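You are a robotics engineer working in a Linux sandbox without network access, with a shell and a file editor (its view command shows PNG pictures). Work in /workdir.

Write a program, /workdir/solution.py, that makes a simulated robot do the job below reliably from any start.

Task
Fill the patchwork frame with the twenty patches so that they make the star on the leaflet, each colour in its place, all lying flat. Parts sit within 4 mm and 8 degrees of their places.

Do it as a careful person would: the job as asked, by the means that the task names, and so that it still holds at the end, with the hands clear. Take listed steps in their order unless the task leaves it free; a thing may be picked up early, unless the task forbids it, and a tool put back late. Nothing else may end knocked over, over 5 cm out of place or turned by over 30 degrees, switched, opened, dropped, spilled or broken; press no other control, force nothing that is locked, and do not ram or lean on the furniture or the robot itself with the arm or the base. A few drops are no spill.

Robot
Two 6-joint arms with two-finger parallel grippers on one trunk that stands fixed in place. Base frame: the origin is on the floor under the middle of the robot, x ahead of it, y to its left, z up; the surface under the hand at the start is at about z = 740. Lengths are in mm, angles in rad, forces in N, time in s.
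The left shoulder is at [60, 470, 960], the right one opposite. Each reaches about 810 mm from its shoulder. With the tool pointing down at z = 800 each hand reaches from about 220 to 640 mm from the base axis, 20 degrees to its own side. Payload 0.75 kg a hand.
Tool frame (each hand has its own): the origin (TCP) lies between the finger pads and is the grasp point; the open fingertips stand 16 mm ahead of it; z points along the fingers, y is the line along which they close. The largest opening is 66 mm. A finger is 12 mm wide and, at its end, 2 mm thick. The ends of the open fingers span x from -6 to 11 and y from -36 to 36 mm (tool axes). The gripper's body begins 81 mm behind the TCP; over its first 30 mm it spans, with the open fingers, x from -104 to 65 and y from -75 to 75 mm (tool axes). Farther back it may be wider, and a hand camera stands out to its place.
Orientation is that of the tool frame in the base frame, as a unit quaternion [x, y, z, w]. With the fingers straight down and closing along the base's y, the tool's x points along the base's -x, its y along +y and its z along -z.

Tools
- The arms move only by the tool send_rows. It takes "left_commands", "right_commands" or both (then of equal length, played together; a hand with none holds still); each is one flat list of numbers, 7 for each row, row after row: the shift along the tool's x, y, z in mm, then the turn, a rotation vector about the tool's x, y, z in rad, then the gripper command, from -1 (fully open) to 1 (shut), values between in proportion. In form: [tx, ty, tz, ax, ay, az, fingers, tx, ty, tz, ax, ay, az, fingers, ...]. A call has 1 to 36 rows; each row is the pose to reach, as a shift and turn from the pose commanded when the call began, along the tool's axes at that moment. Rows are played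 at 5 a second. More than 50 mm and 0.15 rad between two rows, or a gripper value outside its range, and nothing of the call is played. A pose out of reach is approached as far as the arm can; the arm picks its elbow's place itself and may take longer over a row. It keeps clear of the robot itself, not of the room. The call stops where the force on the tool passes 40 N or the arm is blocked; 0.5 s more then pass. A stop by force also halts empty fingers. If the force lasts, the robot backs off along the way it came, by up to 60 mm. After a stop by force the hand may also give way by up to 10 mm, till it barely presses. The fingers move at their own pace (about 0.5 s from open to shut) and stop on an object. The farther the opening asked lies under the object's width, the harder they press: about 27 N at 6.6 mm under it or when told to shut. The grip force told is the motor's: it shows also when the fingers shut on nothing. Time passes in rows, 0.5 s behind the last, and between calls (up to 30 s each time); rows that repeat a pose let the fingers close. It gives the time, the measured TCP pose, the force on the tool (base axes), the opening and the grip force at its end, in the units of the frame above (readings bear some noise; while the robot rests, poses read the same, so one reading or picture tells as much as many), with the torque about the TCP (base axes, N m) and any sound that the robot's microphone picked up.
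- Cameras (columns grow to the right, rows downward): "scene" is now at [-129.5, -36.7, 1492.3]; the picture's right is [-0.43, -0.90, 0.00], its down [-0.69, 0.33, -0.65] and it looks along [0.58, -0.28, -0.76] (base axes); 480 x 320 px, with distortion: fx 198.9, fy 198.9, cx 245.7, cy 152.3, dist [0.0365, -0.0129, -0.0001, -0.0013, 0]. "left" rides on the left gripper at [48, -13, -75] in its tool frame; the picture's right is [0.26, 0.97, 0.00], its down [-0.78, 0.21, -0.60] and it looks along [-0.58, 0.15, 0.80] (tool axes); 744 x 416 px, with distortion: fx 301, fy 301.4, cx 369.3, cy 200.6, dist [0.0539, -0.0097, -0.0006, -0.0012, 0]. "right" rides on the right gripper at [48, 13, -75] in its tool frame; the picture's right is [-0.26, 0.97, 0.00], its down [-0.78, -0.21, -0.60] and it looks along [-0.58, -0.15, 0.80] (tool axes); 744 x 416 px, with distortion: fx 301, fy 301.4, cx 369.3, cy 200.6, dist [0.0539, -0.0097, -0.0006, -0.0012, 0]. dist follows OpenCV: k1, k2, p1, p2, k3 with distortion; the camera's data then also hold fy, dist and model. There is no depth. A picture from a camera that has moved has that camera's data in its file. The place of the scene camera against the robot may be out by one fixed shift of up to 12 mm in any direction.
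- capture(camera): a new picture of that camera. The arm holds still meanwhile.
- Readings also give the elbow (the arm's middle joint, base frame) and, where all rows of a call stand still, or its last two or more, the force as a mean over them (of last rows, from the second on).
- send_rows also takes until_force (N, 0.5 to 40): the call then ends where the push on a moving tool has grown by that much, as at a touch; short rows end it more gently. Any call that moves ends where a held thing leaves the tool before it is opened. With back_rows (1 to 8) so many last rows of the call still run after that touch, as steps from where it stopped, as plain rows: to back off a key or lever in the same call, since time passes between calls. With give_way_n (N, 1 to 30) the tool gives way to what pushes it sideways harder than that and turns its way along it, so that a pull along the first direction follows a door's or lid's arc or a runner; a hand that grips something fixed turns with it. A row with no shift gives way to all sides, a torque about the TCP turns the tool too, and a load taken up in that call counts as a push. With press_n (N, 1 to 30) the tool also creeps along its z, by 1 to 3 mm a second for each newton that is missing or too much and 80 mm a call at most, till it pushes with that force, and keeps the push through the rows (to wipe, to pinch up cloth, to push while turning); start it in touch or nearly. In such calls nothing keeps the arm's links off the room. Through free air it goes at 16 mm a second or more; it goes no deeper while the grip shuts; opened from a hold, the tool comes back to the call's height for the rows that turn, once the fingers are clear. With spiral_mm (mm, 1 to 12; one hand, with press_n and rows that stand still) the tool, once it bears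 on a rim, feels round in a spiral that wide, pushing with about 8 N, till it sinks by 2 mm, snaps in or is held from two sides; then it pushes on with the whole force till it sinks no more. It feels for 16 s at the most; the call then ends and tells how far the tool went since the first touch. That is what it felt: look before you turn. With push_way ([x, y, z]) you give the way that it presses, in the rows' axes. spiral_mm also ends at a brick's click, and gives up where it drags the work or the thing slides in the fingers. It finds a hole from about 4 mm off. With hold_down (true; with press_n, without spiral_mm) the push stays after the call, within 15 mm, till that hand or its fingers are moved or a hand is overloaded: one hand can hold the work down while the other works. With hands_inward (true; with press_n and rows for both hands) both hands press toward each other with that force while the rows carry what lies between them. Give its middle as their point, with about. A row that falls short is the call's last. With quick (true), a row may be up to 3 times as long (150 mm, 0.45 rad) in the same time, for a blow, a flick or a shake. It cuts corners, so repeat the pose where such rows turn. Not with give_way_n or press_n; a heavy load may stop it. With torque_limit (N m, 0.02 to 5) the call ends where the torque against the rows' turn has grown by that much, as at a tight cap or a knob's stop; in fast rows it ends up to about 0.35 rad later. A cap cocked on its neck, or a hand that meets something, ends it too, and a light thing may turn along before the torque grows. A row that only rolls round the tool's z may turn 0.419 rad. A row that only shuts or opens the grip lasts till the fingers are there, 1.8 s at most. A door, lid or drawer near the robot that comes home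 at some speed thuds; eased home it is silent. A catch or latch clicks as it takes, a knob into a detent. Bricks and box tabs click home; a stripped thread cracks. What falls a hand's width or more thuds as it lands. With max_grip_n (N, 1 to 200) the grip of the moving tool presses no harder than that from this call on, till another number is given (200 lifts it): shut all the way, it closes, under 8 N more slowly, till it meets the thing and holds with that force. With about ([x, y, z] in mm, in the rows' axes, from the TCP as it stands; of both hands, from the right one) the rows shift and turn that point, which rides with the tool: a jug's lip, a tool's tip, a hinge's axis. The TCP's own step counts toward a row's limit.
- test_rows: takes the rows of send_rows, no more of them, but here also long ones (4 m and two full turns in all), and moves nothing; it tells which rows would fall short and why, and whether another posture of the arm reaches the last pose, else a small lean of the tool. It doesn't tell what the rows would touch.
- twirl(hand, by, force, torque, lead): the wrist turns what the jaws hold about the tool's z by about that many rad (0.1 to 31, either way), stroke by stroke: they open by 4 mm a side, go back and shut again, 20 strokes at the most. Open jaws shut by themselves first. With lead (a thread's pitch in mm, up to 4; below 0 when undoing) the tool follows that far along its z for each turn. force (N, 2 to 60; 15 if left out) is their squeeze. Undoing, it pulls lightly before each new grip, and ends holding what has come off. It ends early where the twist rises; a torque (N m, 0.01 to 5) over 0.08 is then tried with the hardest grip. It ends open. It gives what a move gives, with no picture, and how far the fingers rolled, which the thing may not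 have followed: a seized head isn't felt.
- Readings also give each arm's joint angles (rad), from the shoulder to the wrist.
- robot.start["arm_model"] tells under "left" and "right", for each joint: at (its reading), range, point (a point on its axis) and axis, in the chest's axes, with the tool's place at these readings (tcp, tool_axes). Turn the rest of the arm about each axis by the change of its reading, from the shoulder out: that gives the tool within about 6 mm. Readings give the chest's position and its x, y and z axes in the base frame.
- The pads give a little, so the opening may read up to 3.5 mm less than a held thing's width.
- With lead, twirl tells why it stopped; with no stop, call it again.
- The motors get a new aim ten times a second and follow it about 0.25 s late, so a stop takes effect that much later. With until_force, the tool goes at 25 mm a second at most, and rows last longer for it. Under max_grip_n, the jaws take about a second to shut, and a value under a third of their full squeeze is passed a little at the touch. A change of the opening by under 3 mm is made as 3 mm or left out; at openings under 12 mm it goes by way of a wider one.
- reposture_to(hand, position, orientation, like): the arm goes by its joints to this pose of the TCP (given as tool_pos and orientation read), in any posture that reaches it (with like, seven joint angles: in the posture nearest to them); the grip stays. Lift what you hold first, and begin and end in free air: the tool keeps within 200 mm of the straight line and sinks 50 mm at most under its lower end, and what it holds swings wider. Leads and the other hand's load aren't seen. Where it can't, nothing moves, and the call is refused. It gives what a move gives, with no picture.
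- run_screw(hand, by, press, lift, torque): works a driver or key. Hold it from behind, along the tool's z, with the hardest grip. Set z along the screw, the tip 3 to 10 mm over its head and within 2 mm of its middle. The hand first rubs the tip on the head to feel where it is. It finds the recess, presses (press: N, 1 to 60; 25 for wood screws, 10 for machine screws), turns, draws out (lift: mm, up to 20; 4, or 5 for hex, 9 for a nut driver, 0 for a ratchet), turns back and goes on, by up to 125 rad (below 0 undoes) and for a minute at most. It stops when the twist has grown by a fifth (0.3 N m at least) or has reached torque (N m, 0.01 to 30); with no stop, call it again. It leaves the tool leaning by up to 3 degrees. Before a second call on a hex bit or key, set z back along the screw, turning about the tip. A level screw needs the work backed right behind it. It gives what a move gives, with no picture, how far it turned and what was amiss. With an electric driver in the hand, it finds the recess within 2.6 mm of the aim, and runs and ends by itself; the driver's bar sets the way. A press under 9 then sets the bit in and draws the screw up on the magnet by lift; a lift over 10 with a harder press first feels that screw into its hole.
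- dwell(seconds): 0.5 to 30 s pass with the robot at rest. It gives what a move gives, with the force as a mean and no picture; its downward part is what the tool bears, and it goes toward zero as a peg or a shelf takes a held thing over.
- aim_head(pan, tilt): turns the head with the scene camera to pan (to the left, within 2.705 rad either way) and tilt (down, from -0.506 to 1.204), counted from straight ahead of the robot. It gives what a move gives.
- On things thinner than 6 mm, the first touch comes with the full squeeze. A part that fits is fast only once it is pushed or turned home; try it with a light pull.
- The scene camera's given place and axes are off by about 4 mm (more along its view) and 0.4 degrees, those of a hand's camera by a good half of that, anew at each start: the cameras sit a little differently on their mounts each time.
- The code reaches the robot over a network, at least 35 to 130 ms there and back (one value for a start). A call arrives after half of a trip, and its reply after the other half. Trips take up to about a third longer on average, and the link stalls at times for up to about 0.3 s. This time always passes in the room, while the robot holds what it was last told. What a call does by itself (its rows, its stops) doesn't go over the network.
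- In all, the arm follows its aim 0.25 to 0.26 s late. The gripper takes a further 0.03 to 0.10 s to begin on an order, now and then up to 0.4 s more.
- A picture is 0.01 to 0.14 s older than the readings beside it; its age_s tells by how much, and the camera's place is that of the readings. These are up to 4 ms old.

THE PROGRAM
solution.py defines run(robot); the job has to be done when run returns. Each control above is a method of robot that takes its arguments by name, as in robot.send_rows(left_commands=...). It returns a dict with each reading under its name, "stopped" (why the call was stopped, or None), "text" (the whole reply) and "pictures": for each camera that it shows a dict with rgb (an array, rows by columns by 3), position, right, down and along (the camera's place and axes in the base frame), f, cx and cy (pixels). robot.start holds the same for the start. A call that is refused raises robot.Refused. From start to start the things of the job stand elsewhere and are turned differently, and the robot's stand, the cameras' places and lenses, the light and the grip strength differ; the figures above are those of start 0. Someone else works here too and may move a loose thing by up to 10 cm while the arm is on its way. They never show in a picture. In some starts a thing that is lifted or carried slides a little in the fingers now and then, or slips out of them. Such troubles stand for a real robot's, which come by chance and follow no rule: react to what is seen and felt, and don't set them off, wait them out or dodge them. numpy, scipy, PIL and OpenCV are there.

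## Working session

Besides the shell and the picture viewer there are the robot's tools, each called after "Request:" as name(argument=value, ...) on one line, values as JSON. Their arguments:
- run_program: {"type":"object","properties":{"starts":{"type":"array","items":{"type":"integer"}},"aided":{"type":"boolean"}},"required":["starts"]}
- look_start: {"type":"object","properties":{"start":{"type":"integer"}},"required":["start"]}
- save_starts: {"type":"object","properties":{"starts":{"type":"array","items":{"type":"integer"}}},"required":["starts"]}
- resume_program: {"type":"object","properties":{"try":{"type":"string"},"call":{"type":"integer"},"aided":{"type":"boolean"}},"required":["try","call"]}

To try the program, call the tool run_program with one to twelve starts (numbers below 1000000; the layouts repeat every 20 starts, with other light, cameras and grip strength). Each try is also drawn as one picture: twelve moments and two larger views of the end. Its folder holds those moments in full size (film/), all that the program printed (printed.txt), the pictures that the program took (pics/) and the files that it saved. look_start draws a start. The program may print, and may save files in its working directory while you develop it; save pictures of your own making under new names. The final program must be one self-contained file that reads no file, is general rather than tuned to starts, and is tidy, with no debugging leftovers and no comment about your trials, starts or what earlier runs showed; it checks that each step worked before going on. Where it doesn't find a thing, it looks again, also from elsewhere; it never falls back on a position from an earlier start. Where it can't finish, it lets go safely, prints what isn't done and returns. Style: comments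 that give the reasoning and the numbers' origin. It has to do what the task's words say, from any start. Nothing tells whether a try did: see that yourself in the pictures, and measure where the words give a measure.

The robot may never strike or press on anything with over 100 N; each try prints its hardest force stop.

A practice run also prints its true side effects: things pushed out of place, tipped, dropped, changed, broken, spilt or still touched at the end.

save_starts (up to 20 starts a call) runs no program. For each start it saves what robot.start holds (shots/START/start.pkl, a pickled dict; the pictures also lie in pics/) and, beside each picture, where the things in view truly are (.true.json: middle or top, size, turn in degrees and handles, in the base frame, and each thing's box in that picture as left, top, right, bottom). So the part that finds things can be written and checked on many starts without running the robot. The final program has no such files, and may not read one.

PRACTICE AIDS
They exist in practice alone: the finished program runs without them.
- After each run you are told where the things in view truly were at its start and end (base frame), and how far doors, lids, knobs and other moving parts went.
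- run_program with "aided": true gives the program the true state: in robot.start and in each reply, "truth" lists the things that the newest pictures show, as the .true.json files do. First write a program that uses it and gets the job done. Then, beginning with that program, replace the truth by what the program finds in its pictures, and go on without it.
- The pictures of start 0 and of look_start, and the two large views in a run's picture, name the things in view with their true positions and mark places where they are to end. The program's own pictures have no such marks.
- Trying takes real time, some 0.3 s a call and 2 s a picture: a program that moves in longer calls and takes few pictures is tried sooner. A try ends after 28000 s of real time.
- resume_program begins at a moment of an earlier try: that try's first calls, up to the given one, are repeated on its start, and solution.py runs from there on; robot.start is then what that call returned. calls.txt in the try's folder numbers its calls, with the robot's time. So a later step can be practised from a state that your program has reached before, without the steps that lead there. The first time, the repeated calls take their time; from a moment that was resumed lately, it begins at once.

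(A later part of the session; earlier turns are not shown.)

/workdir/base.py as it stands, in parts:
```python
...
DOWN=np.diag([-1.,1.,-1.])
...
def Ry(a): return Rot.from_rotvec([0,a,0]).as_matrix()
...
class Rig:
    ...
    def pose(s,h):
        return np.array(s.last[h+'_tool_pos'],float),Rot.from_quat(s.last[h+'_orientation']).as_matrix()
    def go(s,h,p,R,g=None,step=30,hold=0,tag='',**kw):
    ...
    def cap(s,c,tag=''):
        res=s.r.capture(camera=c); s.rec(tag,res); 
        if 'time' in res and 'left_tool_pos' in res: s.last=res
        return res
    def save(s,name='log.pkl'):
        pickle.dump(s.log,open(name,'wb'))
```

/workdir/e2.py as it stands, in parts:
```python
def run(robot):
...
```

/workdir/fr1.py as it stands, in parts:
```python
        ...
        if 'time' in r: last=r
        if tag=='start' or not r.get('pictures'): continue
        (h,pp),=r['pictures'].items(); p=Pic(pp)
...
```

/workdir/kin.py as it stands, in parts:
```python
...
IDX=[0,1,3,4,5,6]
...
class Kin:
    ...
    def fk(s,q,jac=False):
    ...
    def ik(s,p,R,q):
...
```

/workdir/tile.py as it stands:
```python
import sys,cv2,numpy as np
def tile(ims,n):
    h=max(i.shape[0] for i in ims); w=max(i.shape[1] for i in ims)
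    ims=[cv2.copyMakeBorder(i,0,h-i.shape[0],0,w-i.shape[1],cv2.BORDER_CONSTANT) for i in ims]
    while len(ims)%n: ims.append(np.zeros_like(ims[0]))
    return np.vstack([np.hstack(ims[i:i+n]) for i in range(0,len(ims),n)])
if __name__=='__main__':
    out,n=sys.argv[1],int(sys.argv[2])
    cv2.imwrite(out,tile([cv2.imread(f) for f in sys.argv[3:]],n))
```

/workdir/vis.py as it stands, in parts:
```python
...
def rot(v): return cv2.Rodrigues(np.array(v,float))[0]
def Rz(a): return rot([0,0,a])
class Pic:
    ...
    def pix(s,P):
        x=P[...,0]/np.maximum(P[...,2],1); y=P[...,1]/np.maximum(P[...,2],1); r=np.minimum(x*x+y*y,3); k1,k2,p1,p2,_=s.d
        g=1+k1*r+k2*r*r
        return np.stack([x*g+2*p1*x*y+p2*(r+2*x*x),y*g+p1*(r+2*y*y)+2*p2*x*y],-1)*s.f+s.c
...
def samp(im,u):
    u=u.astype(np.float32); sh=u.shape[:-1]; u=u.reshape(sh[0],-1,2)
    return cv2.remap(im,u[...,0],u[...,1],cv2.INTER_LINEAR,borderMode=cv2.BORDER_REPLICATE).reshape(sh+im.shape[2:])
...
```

```bash
cd /workdir; cat >> an3.py <<'E'
    if run.endswith('5'):
        for d,rr in zip(D,r): print('     ',d['j'],d['good'],d['bad'],d['qq'],rr[:3]*.3,rr[3:]*2)
E
python3 an3.py runs/004_start5 | cut -c6-150
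```

```text
004_start5 right 20 off [-18. -14.  10.  68. -11.  10.] mount [-2.   -0.14 -0.38] [-3.07  2.99  0.06] flex [0. 0. 0. 0.] res mm [0.79 0.98 1.62] 
004_start5 right 20 off [-18.  -7.   2.  68. -13.  12.] mount [-2.02 -0.13 -0.52] [-3.28  3.2   0.08] flex [-0.62  2.13 11.22 -4.96] res mm [0.79
 4 447 0 [ 0.78  0.76  1.26  0.01  1.12 -0.48] [0.08 0.11 0.32] [ 0.27  0.04 -0.81]
 6 536 8 [ 0.95  1.25  0.25 -0.3   1.94 -0.83] [ 1.44  0.58 -0.  ] [ 0.47 -0.79 10.78]
 8 394 2 [ 0.79  0.73  1.3  -0.    1.14 -1.24] [-0.01  0.26  0.17] [-0.31 -0.95 -1.45]
 12 448 34 [0.86 0.69 1.39 0.01 1.06 0.49] [ 0.23 -0.08 -0.83] [-0.93 -4.58 -1.54]
 16 381 0 [ 0.85  0.82  1.13 -0.    1.21 -1.3 ] [ 0.23 -0.08 -0.12] [-0.94  0.87 -0.36]
 18 468 30 [0.85 0.8  1.07 0.02 1.35 0.22] [-0.65  0.41  0.28] [-2.38 -1.77  0.04]
 20 481 34 [ 0.85  0.86  0.98  0.    1.3  -0.01] [-0.07  0.06  0.03] [ 2.11 -0.53  2.12]
 22 501 29 [ 0.85  0.85  1.   -0.03  1.44 -0.23] [-0.27 -0.15 -0.15] [ 1.78 -0.06  0.78]
 24 416 1 [ 0.82  0.94  0.9  -0.    1.3  -1.09] [0.01 0.34 0.42] [-0.85 -0.5   0.37]
 26 463 1 [ 0.9   1.23  0.31 -0.2   1.76 -0.93] [-3.07 -3.93 -7.01] [-22.56  17.52   7.41]
 28 486 6 [0.88 0.79 1.25 0.08 1.06 0.32] [-0.09 -0.27  0.12] [-1.05 -1.97 -0.52]
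 32 420 37 [ 0.79  0.81  1.18  0.09  1.11 -0.39] [0.23 0.33 0.22] [ 0.61 -1.36  0.21]
 34 343 29 [ 0.88  0.77  1.25 -0.08  1.14 -1.16] [ 0.05 -0.36 -0.05] [-1.89  0.69 -1.37]
 36 481 31 [ 0.83  0.75  1.26  0.09  1.1  -0.01] [-0.29  0.    0.03] [-1.23 -0.87 -1.37]
 38 496 15 [ 0.89  1.05  0.58 -0.09  1.87 -0.38] [0.31 0.26 0.22] [2.64 0.18 3.61]
 42 458 26 [ 0.86  0.81  1.08 -0.12  1.47 -0.65] [-0.04 -0.24  0.18] [-0.06  2.35  0.71]
 44 385 1 [ 0.75  0.7   1.36  0.09  1.06 -1.34] [-0.01  0.29  0.04] [-1.07 -0.21 -1.75]
 46 418 30 [ 1.    0.83  1.12 -0.35  1.31 -1.07] [ 0.1  -0.54 -0.38] [-2.9   2.04 -1.96]
 48 445 15 [ 0.79  0.72  1.36  0.09  1.02 -1.03] [ 0.5  -0.05 -0.13] [ 0.16 -0.95 -0.7 ]
 50 392 3 [ 0.84  0.71  1.29 -0.04  1.15 -1.18] [-0.22  0.01 -0.35] [-2.08 -0.18 -1.5 ]
004_start5 left 23 off [  7.   2. -14.  50. -47.   3.] mount [0.19 0.47 3.51] [-0.16 -1.1  -0.1 ] flex [0. 0. 0. 0.] res mm [2.92 3.   4.77] mrad
004_start5 left 23 off [  6.   1. -17.  49. -47.   4.] mount [0.14 0.49 5.11] [ 0.52 -0.02 -0.11] flex [-0.36  1.69 16.88  7.65] res mm [2.88 2.9
 169 461 35 [ 0.88  0.89  0.96 -0.01  1.31 -1.14] [-0.04  0.32 -0.03] [-0.81 -0.52  0.97]
 173 520 4 [0.96 0.86 1.12 0.12 1.08 0.65] [-0.09  0.21 -0.49] [ 0.39 -0.97  0.66]
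 175 504 30 [ 0.92  1.11  0.45  0.09  1.72 -0.12] [-0.01 -1.07  0.75] [ 2.17 -0.37 -5.07]
 177 435 15 [ 0.85  0.97  0.85  0.12  1.25 -0.67] [ 0.03 -0.24  0.16] [-0.92 -0.03 -1.61]
 179 423 27 [ 0.98  1.05  0.57 -0.04  1.6  -0.63] [ 0.1  -0.49  0.08] [ 1.43 -0.24 -2.53]
 183 405 27 [ 0.97  1.09  0.6  -0.07  1.65 -0.52] [ 0.16 -0.21  0.55] [ 0.82  0.7  -1.87]
 185 471 4 [ 0.85  0.93  0.97  0.13  1.15 -0.07] [-0.06 -0.05  0.4 ] [-0.51  0.54 -0.93]
 187 435 17 [ 0.98  1.01  0.8  -0.27  1.36 -1.17] [ 0.04  0.42 -0.34] [-0.42  1.07  2.64]
 189 415 31 [ 0.91  0.9   0.95  0.12  1.2  -0.42] [-0.28  0.07  0.24] [ 1.86  1.46 -0.96]
 191 476 33 [ 0.97  1.05  0.55 -0.19  1.67 -0.88] [ 0.17 -0.53 -0.49] [-0.98 -2.04 -2.46]
 193 440 1 [0.92 0.8  1.22 0.13 1.03 0.88] [ 0.23  0.03 -0.42] [-0.84 -2.31  0.43]
 195 578 49 [0.84 1.21 0.27 0.23 1.8  0.48] [-13.65  13.71 -22.67] [57.77 52.83  3.51]
 197 498 1 [0.95 0.76 1.3  0.1  0.93 0.65] [ 2.69 -3.86  3.44] [-9.88 -7.62  1.86]
 199 462 44 [0.9  0.94 0.85 0.11 1.28 0.25] [-0.44 -0.24  0.63] [ 2.39  0.33 -1.35]
 201 467 8 [ 0.91  0.87  1.14  0.09  1.01 -0.1 ] [ 0.01  0.53 -0.07] [0.42 1.56 0.09]
 203 522 14 [ 0.96  0.99  0.76 -0.35  1.38 -1.18] [-0.03  0.29 -0.44] [-0.17  1.39  2.21]
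 205 503 3 [0.98 0.9  1.01 0.08 1.09 1.01] [-0.23  0.03 -0.5 ] [ 0.65 -1.59  0.49]
 207 495 31 [0.86 0.86 1.03 0.11 1.21 0.09] [-0.56 -0.01  0.92] [1.29 0.01 0.1 ]
 209 338 7 [ 0.91  0.84  1.16  0.09  1.01 -1.42] [ 0.5   0.1  -0.65] [0.04 0.62 1.22]
 213 472 1 [0.89 0.86 1.07 0.1  1.06 0.63] [-0.08 -0.28  0.36] [ 0.09 -0.03 -0.2 ]
 215 479 3 [0.93 0.77 1.29 0.14 0.99 0.74] [ 0.    0.19 -0.09] [-0.52 -1.58  1.37]
 217 465 6 [0.91 0.77 1.29 0.1  0.94 0.02] [ 0.36  0.21 -0.14] [-0.5   0.59  0.94]
 219 504 23 [ 0.94  1.12  0.47 -0.13  1.62 -0.7 ] [ 0.78 -0.67  0.17] [ 0.74 -1.23 -3.19]
```

```bash
cd /workdir
cat kin.py > e3.py; cat >> e3.py <<'E'
def run(robot):
    g=Rig(robot)
    g.go('left',[330,190,900],Rz(-np.pi/2)@Ry(-0.6)@DOWN,hold=2)
    for k,yaw in enumerate((0,np.pi/2,2.6)):
        g.go('right',[340,-100,830],Rz(yaw)@DOWN,g=-1 if k<2 else .6,hold=3); g.cap('left','side')
    g.go('right',[340,-100,830],Rz(np.pi/2)@DOWN,g=.6,hold=3); g.cap('left','side')
    g.go('left',[300,330,950],DOWN)
    K=Kin(robot.start,'right'); rng=np.random.default_rng(1)
    R=Rz(.6)@DOWN
    out=[]
    import io,contextlib
    with contextlib.redirect_stdout(io.StringIO()):
      for rep in range(8):
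        p=np.array([400,-110,800.])+rng.uniform(-50,50,3)*[1,1,0]
        for step in (15,3,1):
            g.go('right',p+[0,0,45],R,tag='up')
            g.go('right',p+[0,0,18],R,step=10,hold=2,tag='pre%d'%step)
            g.go('right',p+[0,0,15],R,step=step,hold=2,tag='a%d'%step)
            g.go('right',p+[0,0,12],R,step=step,hold=2,tag='b%d'%step)
            g.go('right',p,R,step=step,hold=2,tag='c%d'%step)
            g.go('right',p,R,step=step,hold=4,tag='d%d'%step)
    g.save()
E
cat base.py e3.py > solution.py
```

```text
(no output)
```

Request:
run_program(starts=[2])

```text
start 2: the program ran to its end; ended at 236 s after 154 calls; force stops 0; side effects: none; picture: runs/005_start2/film.png
truly, at the start (base frame, mm): patchwork frame middle [407.0, -151.0, 748.0], turned -90.0 degrees; square patch middle [442.0, -319.0, 755.0], turned -178.0 degrees; large triangle patch middle [508.0, -453.0, 755.0], turned -91.0 degrees; small triangle patch middle [296.0, -397.0, 755.0], turned -83.0 degrees; small triangle patch middle [295.0, 208.0, 755.0], turned 179.0 degrees; square patch middle [280.0, -294.0, 755.0], turned -92.0 degrees; square patch middle [444.0, 194.0, 755.0], turned 84.0 degrees; large triangle patch middle [508.0, -337.0, 755.0], turned -96.0 degrees; small triangle patch middle [287.0, 137.0, 755.0], turned 84.0 degrees; small triangle patch middle [370.0, -469.0, 755.0], turned -3.0 degrees; square patch middle [354.0, 51.0, 755.0], turned 168.0 degrees; square patch middle [371.0, 202.0, 755.0], turned -94.0 degrees; large triangle patch middle [510.0, 36.0, 755.0], turned 69.0 degrees; small triangle patch middle [366.0, -321.0, 755.0], turned -174.0 degrees; small triangle patch middle [435.0, -431.0,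 755.0], turned 136.0 degrees; square patch middle [294.0, -471.0, 755.0], turned -87.0 degrees
truly, at the end (base frame, mm): patchwork frame middle [407.0, -151.0, 748.0], turned -90.0 degrees; square patch middle [442.0, -319.0, 755.0], turned -178.0 degrees; large triangle patch middle [508.0, -453.0, 755.0], turned -91.0 degrees; small triangle patch middle [296.0, -397.0, 755.0], turned -83.0 degrees; small triangle patch middle [295.0, 208.0, 755.0], turned 179.0 degrees; square patch middle [280.0, -294.0, 755.0], turned -92.0 degrees; square patch middle [444.0, 194.0, 755.0], turned 84.0 degrees; large triangle patch middle [508.0, -337.0, 755.0], turned -96.0 degrees; small triangle patch middle [287.0, 137.0, 755.0], turned 84.0 degrees; small triangle patch middle [370.0, -469.0, 755.0], turned -3.0 degrees; square patch middle [354.0, 51.0, 755.0], turned 168.0 degrees; square patch middle [371.0, 202.0, 755.0], turned -94.0 degrees; large triangle patch middle [510.0, 36.0, 755.0], turned 69.0 degrees; small triangle patch middle [366.0, -321.0, 755.0], turned -174.0 degrees; small triangle patch middle [435.0, -431.0, 755.0], turned 136.0 degrees; square patch middle [294.0, -471.0, 755.0], turned -87.0 degrees
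 left t 3.4 cmd [330 190 900] err [-0.1 -2.8  4.1] [-0.3 -0.8 -0.3] F [-0.3, -0.5, 0.1] w 66.1 0.1 None [] 1.0s
 right t 6.2 cmd [ 340 -100  830] err [3.5 1.4 4.2] [ 0.7 -0.3 -0.2] F [1.0, -0.3, 1.6] w 66.1 0.0 None [] 0.8s
 right t 9.9 cmd [ 340 -100  830] err [2.8 0.7 2.8] [ 0.5 -0.3 -0.5] F [0.3, -0.2, 0.4] w 66.1 0.1 None [] 0.8s
 right t 12.8 cmd [ 340 -100  830] err [2.4 0.5 2.5] [ 0.3 -0.3 -0.8] F [0.9, 0.9, 0.5] w 13.4 0.0 None [] 0.6s
 right t 15.7 cmd [ 340 -100  830] err [1.4 0.2 2.2] [ 0.2 -0.1  0. ] F [-0.6, -0.1, 0.5] w 13.4 0.1 None [] 0.6s
 left t 18.8 cmd [300 330 950] err [-3.3 -1.4 -3.3] [ 0.   0.5 -0.7] F [-1.5, -0.2, -1.6] w 66.1 0.0 None [] 0.8s
```

```bash
cd /workdir; R=$(ls -d runs/*_start2 | tail -1); python3 tile.py v/a.png 2 $(ls $R/pics/*left.png | tail -4); python3 - $R <<'E'
import pickle,sys,numpy as np
from kin import *
np.set_printoptions(precision=2,suppress=True,linewidth=200)
log=pickle.load(open(sys.argv[1]+'/log.pkl','rb'))
S={}
pr=None
for tag,r,cmd in log:
    if 'right_tool_pos' not in r: continue
    e=np.array(r['right_tool_pos'])-cmd['right'][0]
    if pr is not None: S.setdefault(tag,[]).append(np.r_[e,e-pr])
    pr=e
for t in S:
    if t and t[-1].isdigit(): a=np.array(S[t]); print(t,a.mean(0),a.std(0))
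E
```

```text
pre15 [ 2.05  2.41  6.17  2.81  3.3  11.85] [1.07 0.73 0.32 1.62 1.8  3.52]
a15 [ 2.11  2.54  5.76  0.06  0.12 -0.41] [0.92 0.7  0.56 0.29 0.2  0.57]
b15 [2.13 2.6  5.99 0.01 0.06 0.22] [0.92 0.86 0.3  0.28 0.34 0.56]
c15 [2.31 2.8  6.38 0.19 0.2  0.39] [0.93 0.81 0.49 0.31 0.25 0.57]
d15 [ 2.11  2.59  5.97 -0.2  -0.21 -0.4 ] [0.89 0.81 0.5  0.07 0.03 0.07]
pre3 [ 2.56  3.1   6.    5.62  6.41 17.27] [0.69 0.7  0.56 0.46 0.52 1.38]
a3 [ 2.51  3.06  6.05 -0.05 -0.04  0.05] [0.7  0.7  0.46 0.26 0.24 0.37]
b3 [ 2.44  2.95  5.76 -0.08 -0.11 -0.29] [0.64 0.64 0.41 0.2  0.3  0.55]
c3 [ 2.4   2.99  5.91 -0.04  0.04  0.15] [0.75 0.59 0.35 0.4  0.46 0.57]
d3 [ 2.16  2.73  5.44 -0.24 -0.26 -0.48] [0.67 0.63 0.42 0.11 0.11 0.35]
pre1 [ 2.19  2.79  6.16  5.42  6.06 17.54] [0.5  0.61 0.57 0.74 0.65 2.03]
a1 [ 2.11  2.66  5.95 -0.08 -0.13 -0.21] [0.62 0.49 0.6  0.41 0.28 0.68]
b1 [ 2.21  2.75  5.89  0.1   0.09 -0.06] [0.47 0.52 0.49 0.28 0.18 0.44]
c1 [ 2.24  2.81  5.62  0.02  0.06 -0.26] [0.6  0.35 0.48 0.22 0.39 0.65]
d1 [ 2.09  2.64  5.28 -0.15 -0.17 -0.35] [0.56 0.36 0.42 0.05 0.07 0.07]
```

View /workdir/v/a.png

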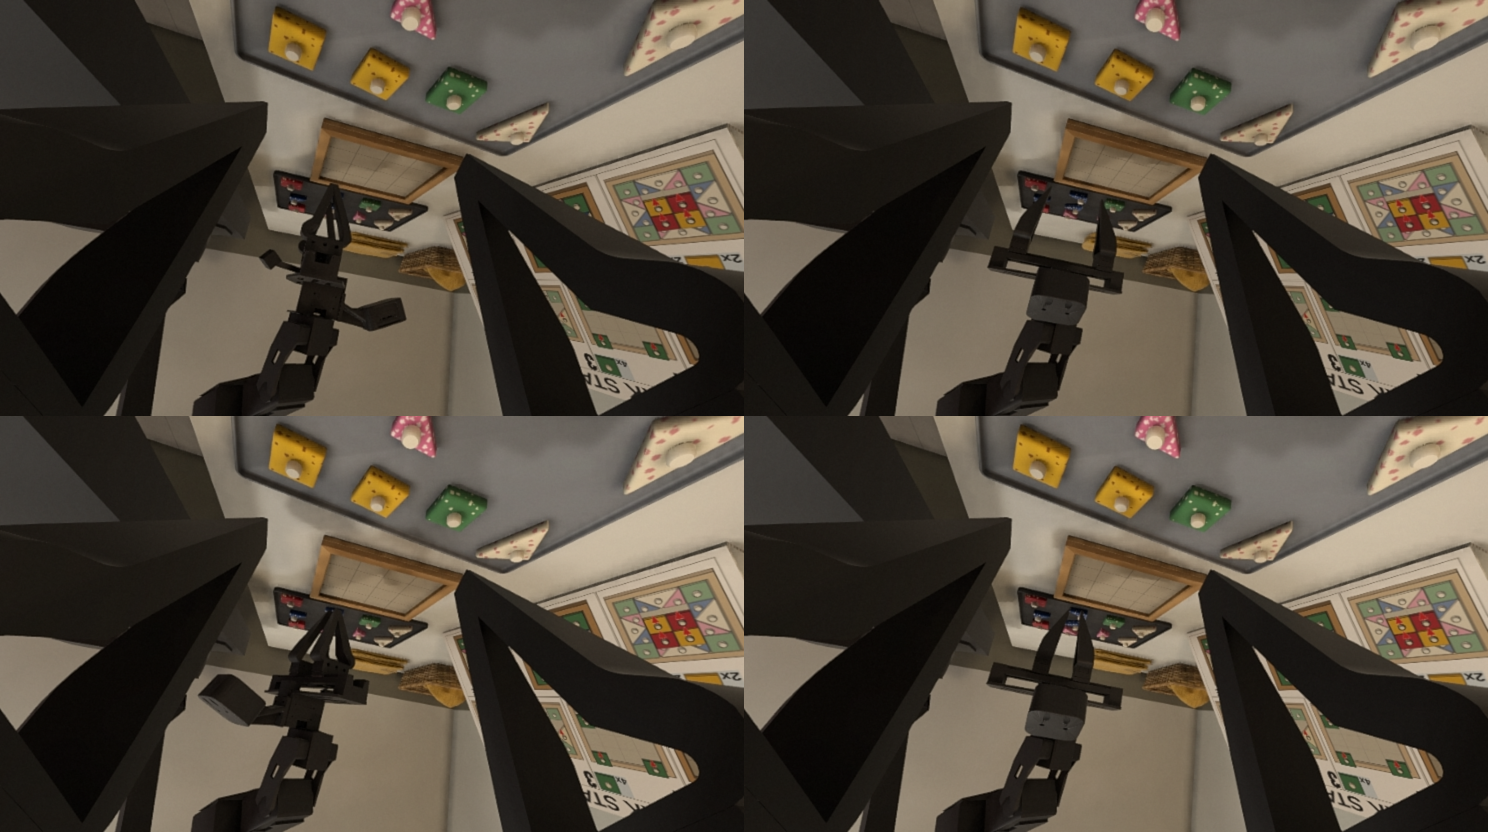

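```bash
cd /workdir; python3 - <<'E'
import pickle
from vis import *
from tile import tile
log=pickle.load(open('runs/005_start2/log.pkl','rb'))
ims=[]
for tag,r,cmd in log:
    if 'time' in r: last=r
    if tag=='side':
        p=Pic(r['pictures']['left']); t=np.array(last['right_tool_pos'])
        Rc=rot(np.radians([-0.9,1.13,2.0]))@p.R
        X,Z=np.meshgrid(np.arange(-130,150,.4),np.arange(200,-40,-.4))
        P=np.stack([X+t[0],0*X+t[1],Z+t[2]],-1)
        im=samp(p.im,p.pix((P-p.pos)@Rc)); im=(255*(im/160).clip(0,1)**.7).astype(np.uint8)[...,::-1].copy()
        for x in range(-120,150,20):
            cv2.line(im,(int((x+130)/.4),0),(int((x+130)/.4),600),(255,0,0),1); cv2.putText(im,str(x),(int((x+130)/.4),12),0,.4,(0,0,255))
        for z in range(-20,200,20):
            cv2.line(im,(0,int((200-z)/.4)),(700,int((200-z)/.4)),(255,0,0),1); cv2.putText(im,str(z),(0,int((200-z)/.4)),0,.4,(0,0,255))
        ims.append(im)
cv2.imwrite('v/a.png',tile([ims[0],ims[3]],2))
E
```

```text
(no output)
```

View /workdir/v/a.png

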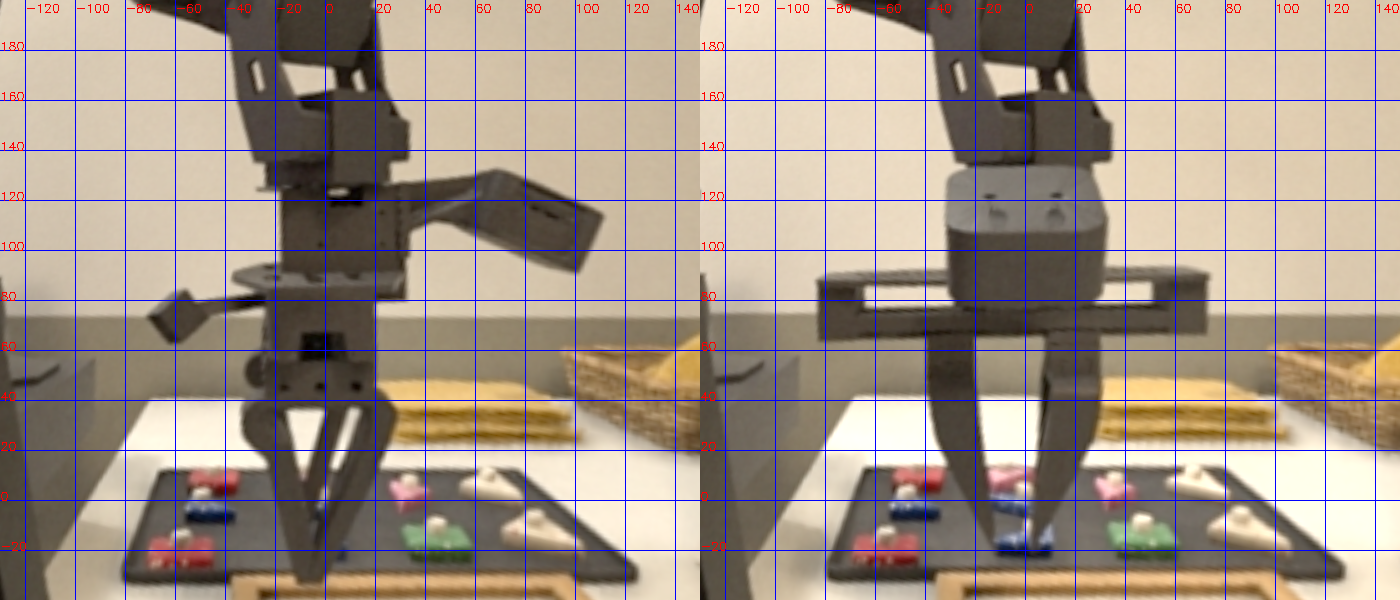

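```bash
cd /workdir
python3 - <<'E'
import pickle,numpy as np
log=pickle.load(open('runs/004_start5/log.pkl','rb'))
pr=None
for tag,r,cmd in log:
    if 'time' in r: last=r
    fr=[t for t in r.get('truth',[]) if 'frame' in t['name']]
    if fr and fr[0]['centre']!=pr: pr=fr[0]['centre']; print(last['time'],tag,pr,last['right_tool_pos'])
print(log[1][1].keys())
E
cat kin.py > e4.py; cat >> e4.py <<'E'
def run(robot):
    g=Rig(robot); K=Kin(robot.start,'right')
    g.go('left',[300,330,950],DOWN)
    off=np.array([17,12,-9,-50,29,19])/1e3
    def true(p,R,**kw):
        q=np.array(g.last['right_joint angles'])[IDX]
        q=K.ik(np.array(p,float),R,q)-off
        return g.go('right',*K.fk(q),**kw)
    def exact(p,R,**kw):
        p=np.array(p,float); c=p+[-1.5,-1.5,-5.5]
        true(c+[0,0,15],R,**kw)
        true(c,R,hold=2,**kw)
        for i in range(3):
            q=np.array(g.last['right_joint angles'])[IDX]; q=K.ik(*g.pose('right'),q)
            e=p-K.fk(q+off)[0]; print('  e',e.round(1))
            if np.abs(e).max()<.8: break
            c+=e; true(c+[0,0,25],R,**kw); true(c,R,hold=2,**kw)
    for k,yaw in enumerate((0,1.2,-0.6)):
        true([407,-151,830]+Rz(yaw)@[-20,0,0],Rz(yaw)@Ry(.3)@DOWN,hold=3); g.cap('right','frame')
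    for name,(x,y) in dict(sq=(442,-319),lg=(508,-337),sm=(366,-321),pk=(370,-469)).items():
        for yaw in (-1.6,-.5,.6,1.7):
            for tilt in (0,-.3):
                true(np.array([x,y,795])+Rz(yaw)@[5-tilt*-60,0,0],Rz(yaw)@Ry(tilt)@DOWN,g=-1,hold=3); g.cap('right',name)
    for name,(x,y),yaw in (('sq',(442,-319),.3),('lg',(508,-337),1.),('sm',(366,-321),0)):
        R=Rz(yaw)@DOWN
        true([x,y,830],R,g=.2)
        exact([x,y,780],R); g.cap('right','pre'+name)
        exact([x,y,771],R); g.cap('right','at'+name)
        g.go('right',*g.cmd['right'],g=1,hold=3); g.cap('right','shut'+name)
        true([x,y,815],R,hold=2); g.cap('right','up'+name)
        true([407,-151,815],R,hold=2)
        fx,fy={'sq':(367,-191),'lg':(427,-131),'sm':(377,-121)}[name]
        exact([fx,fy,787],R); g.cap('right','over'+name)
        exact([fx,fy,775.5],R); g.cap('right','down'+name)
        g.go('right',*g.cmd['right'],g=.4,hold=3); g.cap('right','open'+name)
        true([fx,fy,830],R,hold=2); g.cap('right','gone'+name)
    g.save()
E
cat base.py e4.py > solution.py
```

```text
0.0 start [419.0, -53.0, 748.0] [350.3, -31.2, 1027.5]
6.2 view [473.0, -25.0, 748.0] [430.8, -103.8, 808.4]
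dict_keys(['stopped', 'text', 'time', 'left_tool_pos', 'left_orientation', 'left_force', 'left_torque', 'left_width', 'left_grasp_force', 'left_joint angles', 'left_elbow', 'right_tool_pos', 'right_orientation', 'right_force', 'right_torque', 'right_width', 'right_grasp_force', 'right_joint angles', 'right_elbow', "left joints allow a turn about the tool's z of", 'chest position', 'chest axes', 'head pan, tilt', 'truth', 'pictures'])
```

Request:
run_program(starts=[2], aided=true)

```text
start 2: the program ran to its end; ended at 243 s after 209 calls; force stops 1, the hardest at 45 N; side effects: none; picture: runs/006_start2/film.png
truly, at the start (base frame, mm): patchwork frame middle [407.0, -151.0, 748.0], turned -90.0 degrees; square patch middle [442.0, -319.0, 755.0], turned -178.0 degrees; large triangle patch middle [508.0, -453.0, 755.0], turned -91.0 degrees; small triangle patch middle [296.0, -397.0, 755.0], turned -83.0 degrees; small triangle patch middle [295.0, 208.0, 755.0], turned 179.0 degrees; square patch middle [280.0, -294.0, 755.0], turned -92.0 degrees; square patch middle [444.0, 194.0, 755.0], turned 84.0 degrees; large triangle patch middle [508.0, -337.0, 755.0], turned -96.0 degrees; small triangle patch middle [287.0, 137.0, 755.0], turned 84.0 degrees; small triangle patch middle [370.0, -469.0, 755.0], turned -3.0 degrees; square patch middle [354.0, 51.0, 755.0], turned 168.0 degrees; square patch middle [371.0, 202.0, 755.0], turned -94.0 degrees; large triangle patch middle [510.0, 36.0, 755.0], turned 69.0 degrees; small triangle patch middle [366.0, -321.0, 755.0], turned -174.0 degrees; small triangle patch middle [435.0, -431.0, 755.0], turned 136.0 degrees; square patch middle [294.0, -471.0, 755.0], turned -87.0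 degrees
truly, at the end (base frame, mm): patchwork frame middle [417.0, -143.0, 748.0], turned -90.0 degrees; square patch middle [442.0, -319.0, 755.0], turned -178.0 degrees; large triangle patch middle [508.0, -453.0, 755.0], turned -91.0 degrees; small triangle patch middle [296.0, -397.0, 755.0], turned -83.0 degrees; small triangle patch middle [295.0, 208.0, 755.0], turned 179.0 degrees; square patch middle [280.0, -294.0, 755.0], turned -92.0 degrees; square patch middle [444.0, 194.0, 755.0], turned 84.0 degrees; large triangle patch middle [508.0, -337.0, 755.0], turned -96.0 degrees; small triangle patch middle [287.0, 137.0, 755.0], turned 84.0 degrees; small triangle patch middle [370.0, -469.0, 755.0], turned -3.0 degrees; square patch middle [354.0, 51.0, 755.0], turned 168.0 degrees; square patch middle [371.0, 202.0, 755.0], turned -94.0 degrees; large triangle patch middle [510.0, 36.0, 755.0], turned 69.0 degrees; small triangle patch middle [366.0, -321.0, 755.0], turned -174.0 degrees; small triangle patch middle [435.0, -431.0, 755.0], turned 136.0 degrees; square patch middle [294.0, -471.0, 755.0], turned -87.0 degrees

 right t 212.6 cmd [ 378.6 -119.1  800.2] err [-517.   169.3  303.2] [16.4  3.6 50.3] F [2.8, -5.8, -4.5] w 0.0 16.7 None [] 0.3s
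 right t 213.4 cmd [ 378.8 -119.2  785.2] err [-517.8  171.1  318. ] [16.9  3.6 50.3] F [-0.5, 3.5, 2.7] w 0.0 16.2 None [] 0.3s
  e [ 514.5 -170.1 -309.9]
 right t 216.4 cmd [ 626.6 -309.4  609.8] err [-499.5  471.8  281.4] [15.7  4.6 49.8] F [-1.4, -6.5, 0.1] w 0.0 17.0 None [] 1.3s
 right t 217.4 cmd [ 612.2 -274.9  594.1] err [-513.1  446.6  295.9] [16.3  4.3 48.9] F [-0.9, -5.4, 0.4] w 0.0 16.6 None [] 0.6s
  e [ 280.1 -287.2  -94.4]
 right t 219.1 cmd [ 634.8 -394.8  608.7] err [-427.3  506.9  251.9] [15.8  4.9 48.4] F [3.3, 9.1, -1.0] w 0.0 16.9 None [] 0.8s
 right t 220.3 cmd [ 630.3 -387.8  603.1] err [-433.3  500.6  260. ] [16.   4.7 48.7] F [-2.9, -7.4, -1.6] w 0.0 16.7 None [] 0.8s
  e [ 184.1 -228.1  -67.7]
 right t 221.4 cmd [ 625.1 -444.   620.4] err [-386.5  517.3  237.3] [15.9  4.9 48.5] F [4.5, 8.9, -2.2] w 0.0 16.8 None [] 0.5s
 right t 222.6 cmd [ 622.6 -443.3  615.2] err [-388.1  515.   244.4] [16.1  4.4 48.5] F [-1.8, -3.3, -0.7] w 0.0 16.0 None [] 0.4s
 right t 226.4 cmd [ 378.8 -119.2  788.7] err [-509.9  166.6  317.1] [16.2  3.6 49.5] F [3.1, -9.2, -5.2] w 0.0 16.0 None [] 1.3s
 right t 227.6 cmd [ 379.  -119.3  773.8] err [-512.1  172.8  317.2] [16.3  3.3 49.2] F [-1.9, 5.8, 3.5] w 0.0 16.8 None [] 0.4s
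  e [ 508.6 -171.6 -309.3]
 right t 230.6 cmd [ 625.7 -309.7  599.9] err [-490.5  470.8  287. ] [16.1  4.  48.5] F [-2.0, -10.1, -0.4] w 0.0 16.8 None [] 1.0s
 right t 232.0 cmd [ 606.9 -280.9  585.3] err [-506.7  450.8  291.6] [16.2  3.9 48.5] F [1.5, 5.6, 0.7] w 0.0 16.5 None [] 0.5s
  e [ 279.3 -285.3  -92.9]
 right t 233.4 cmd [ 630.6 -392.5  602.4] err [-428.5  506.3  252. ] [15.7  4.7 48.3] F [4.6, 9.4, -1.1] w 0.0 16.7 None [] 0.8s
 right t 234.6 cmd [ 629.1 -388.8  595.3] err [-432.2  503.6  264.5] [16.6  4.3 48.4] F [-3.1, -9.2, 0.4] w 0.0 15.9 None [] 0.5s
  e [ 184.4 -230.1  -75.8]
 right t 235.7 cmd [ 623.7 -445.4  611. ] err [-386.9  519.4  237.9] [15.9  4.8 48.4] F [4.6, 8.0, -1.7] w 0.0 16.2 None [] 0.4s
 right t 236.9 cmd [ 621.1 -445.3  604.3] err [-388.7  517.8  246.8] [16.2  4.3 48.8] F [-3.1, -4.2, 0.5] w 0.0 16.4 None [] 0.5s
 right t 238.7 cmd [ 621.1 -445.3  604.3] err [-388.4  518.6  246.8] [16.4  4.1 48.7] F [-1.4, -0.7, -0.4] w 19.9 0.0 None [] 0.6s
 right t 242.7 cmd [ 379.6 -117.5  833.6] err [-491.9  160.1  306.3] [16.7  3.4 50.5] F [1.4, -4.5, -1.9] w 19.9 0.1 None [] 1.4s
```

```bash
cd /workdir; R=$(ls -d runs/*_start2 | tail -1); echo $R; F=($(ls $R/pics/*right.png | tail -24)); python3 tile.py v/a.png 2 ${F[1]} ${F[3]} ${F[5]} ${F[6]} ${F[11]} ${F[13]} ${F[19]} ${F[21]}; grep -E "  e |w 1[0-3]\.|w [0-9]\." $R/printed.txt | cut -c1-130 | sed -n '1,22p'
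```

```text
runs/006_start2
  e [ 93.6 -46.9 -66. ]
  e [  78.8 -156.6   -1.1]
  e [ -24.2 -216.    13.9]
  e [ 347.6  -35.1 -167.4]
  e [ 338.2 -264.5  -82.5]
  e [ 337.8 -264.   -82.2]
 right t 84.2 cmd [ 608.  -520.6  673.6] err [-468.3  426.1  186.4] [19.8  6.2 66.4] F [0.0, 0.4, 0.9] w 0.0 15.9 None [] 0.5s
 right t 87.2 cmd [ 445.7 -317.1  818.1] err [-509.9  113.7  220. ] [18.1  6.5 66.4] F [-0.2, 0.1, -3.1] w 0.0 16.6 None [] 1.0s
 right t 88.2 cmd [ 410.2 -147.8  818.6] err [-484.5  -55.2  226. ] [19.   5.  65.9] F [2.2, -3.0, -2.2] w 0.0 16.2 None [] 0.3s
 right t 88.9 cmd [ 368.6 -189.5  799.7] err [-443.   -13.2  244.3] [19.5  5.2 66.3] F [-1.0, 4.3, 1.6] w 0.0 16.2 None [] 0.3s
 right t 89.7 cmd [ 368.9 -189.7  784.7] err [-443.3  -13.1  259.1] [19.5  5.3 66.4] F [-0.8, 3.5, 1.2] w 0.0 16.1 None [] 0.3s
  e [ 436.9   13.7 -253.1]
 right t 92.3 cmd [ 609.2 -240.2  627.4] err [-583.1  265.9  274.7] [19.   5.7 66.3] F [-0.1, -5.7, -0.2] w 0.0 16.0 None [] 1.1s
 right t 93.5 cmd [ 595.9 -226.2  608.7] err [-589.2  254.6  283.5] [19.7  5.3 66.1] F [0.2, 1.6, 1.3] w 0.0 16.4 None [] 0.4s
  e [ 362.9 -213.4  -98.4]
 right t 95.2 cmd [ 631.7 -340.2  630.3] err [-507.2  349.9  245.7] [19.2  6.1 66.1] F [-2.2, -5.2, -0.5] w 0.0 16.1 None [] 0.5s
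 right t 96.6 cmd [ 621.  -326.9  628.8] err [-508.9  335.2  248.7] [19.4  5.9 65.9] F [0.3, 2.1, 0.7] w 0.0 15.7 None [] 0.8s
  e [ 258.6 -192.7  -83.8]
 right t 97.9 cmd [ 616.2 -385.   644. ] err [-456.3  362.8  229.2] [19.7  6.2 66.1] F [-2.4, -5.6, 0.1] w 0.0 16.2 None [] 0.5s
 right t 99.3 cmd [ 611.1 -380.7  641.8] err [-455.   356.5  230.9] [19.4  6.1 65.7] F [-2.1, -4.8, 1.0] w 0.0 16.5 None [] 0.5s
 right t 102.4 cmd [ 368.8 -189.6  788.2] err [-440.6  -17.1  252.4] [18.6  5.7 66.6] F [1.1, -0.6, -2.5] w 0.0 16.2 None [] 1.2s
 right t 103.2 cmd [ 369.1 -189.8  773.3] err [-442.8  -13.2  269.1] [19.9  5.4 66.5] F [0.5, 0.6, 2.3] w 0.0 16.0 None [] 0.6s
```

View /workdir/v/a.png

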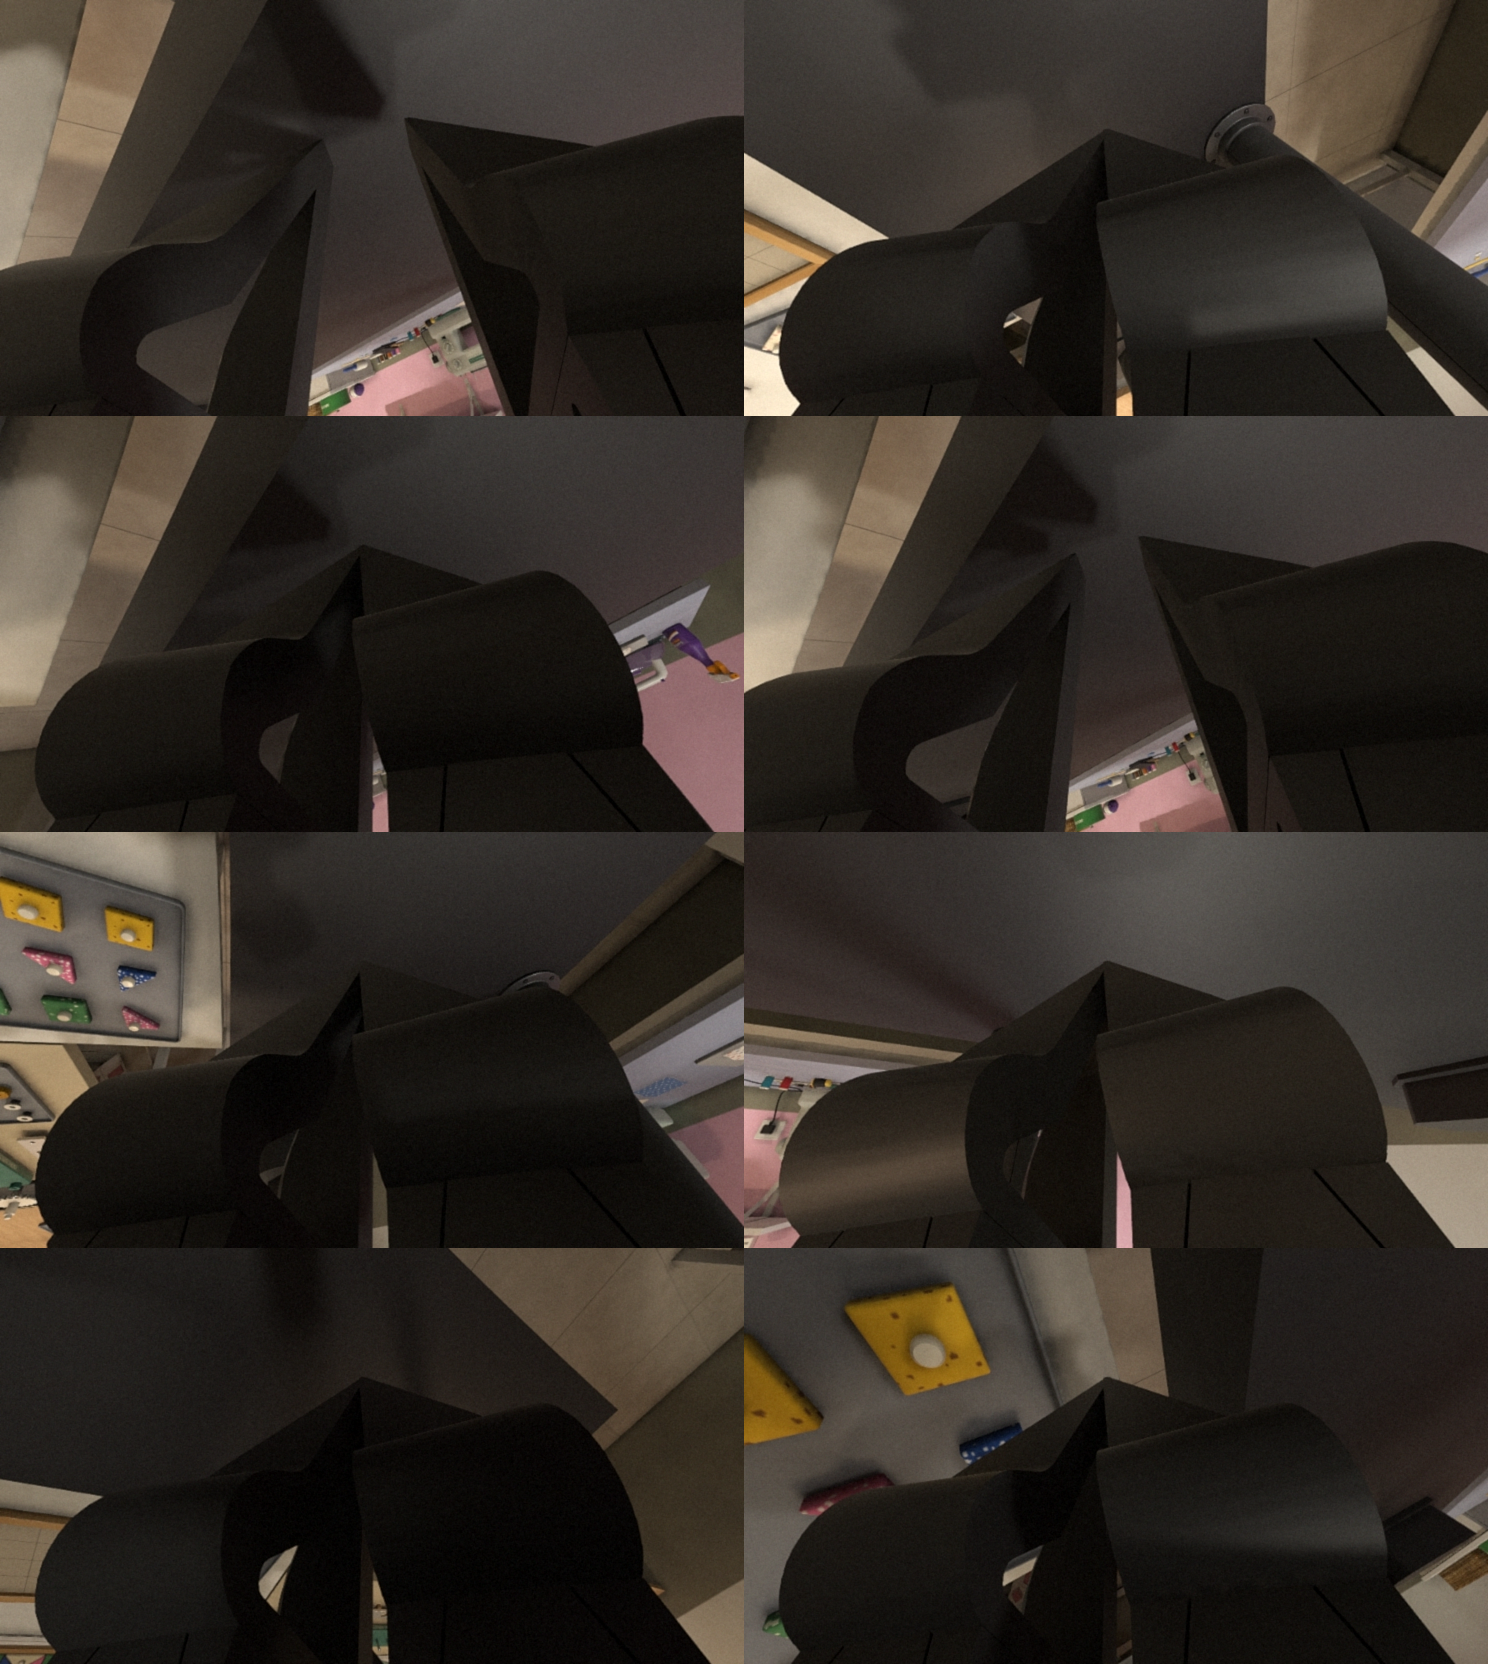

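```bash
cd /workdir; python3 - <<'E'
import pickle,numpy as np
log=pickle.load(open('runs/006_start2/log.pkl','rb'))
n=0
for j,(tag,r,cmd) in enumerate(log):
    if 'right_tool_pos' not in r: continue
    e=np.linalg.norm(np.array(r['right_tool_pos'])-cmd['right'][0])
    if e>14 or n or r['stopped']:
        n+=1
        print(j,r['time'],cmd['right'][0].round(),r['right_tool_pos'],r['right_joint angles'],r['stopped'])
        if n==1 or r['stopped']: print([l for l in r['text'].split('\n') if not l.startswith(('left_','right_','chest','head'))]); print([k for k in r if not k.startswith(('left_','right_'))])
    if n>6: break
E
```

```text
24 34.5 [ 512. -341.  799.] [479.5, -333.5, 800.3] [0.222, 0.588, 0.0, 1.634, 0.243, 1.012, -3.054] None
['time: 34.5', 'right hand out of reach, approached as far as the arm can: row 12 (row 12: joint 6 at its end (1 is at the shoulder); short by 4.0 mm and 0.157 rad)', "right joints allow a turn about the tool's z of: [6.109, 0.0]"]
['stopped', 'text', 'time', 'right hand out of reach, approached as far as the arm can', "right joints allow a turn about the tool's z of", 'chest position', 'chest axes', 'head pan, tilt', 'truth', 'pictures']
26 36.4 [ 510. -322.  796.] [496.0, -325.4, 794.8] [0.208, 0.843, 0.0, 1.216, 0.26, 1.464, -3.061] None
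28 37.3 [ 517. -338.  799.] [497.2, -325.2, 795.1] [0.208, 0.846, 0.0, 1.21, 0.26, 1.47, -3.061] None
30 39.2 [ 498. -331.  797.] [515.9, -319.0, 792.8] [0.206, 1.213, 0.0, 0.574, 0.307, 1.995, -2.993] None
32 40.2 [ 517. -333.  799.] [518.2, -319.9, 793.7] [0.206, 1.213, 0.0, 0.567, 0.298, 1.993, -3.053] None
34 41.1 [ 503. -348.  800.] [518.7, -319.7, 794.6] [0.206, 1.213, 0.0, 0.564, 0.298, 1.993, -3.058] None
36 42.0 [ 512. -331.  799.] [518.7, -319.7, 794.6] [0.206, 1.213, 0.0, 0.564, 0.298, 1.993, -3.058] None
```

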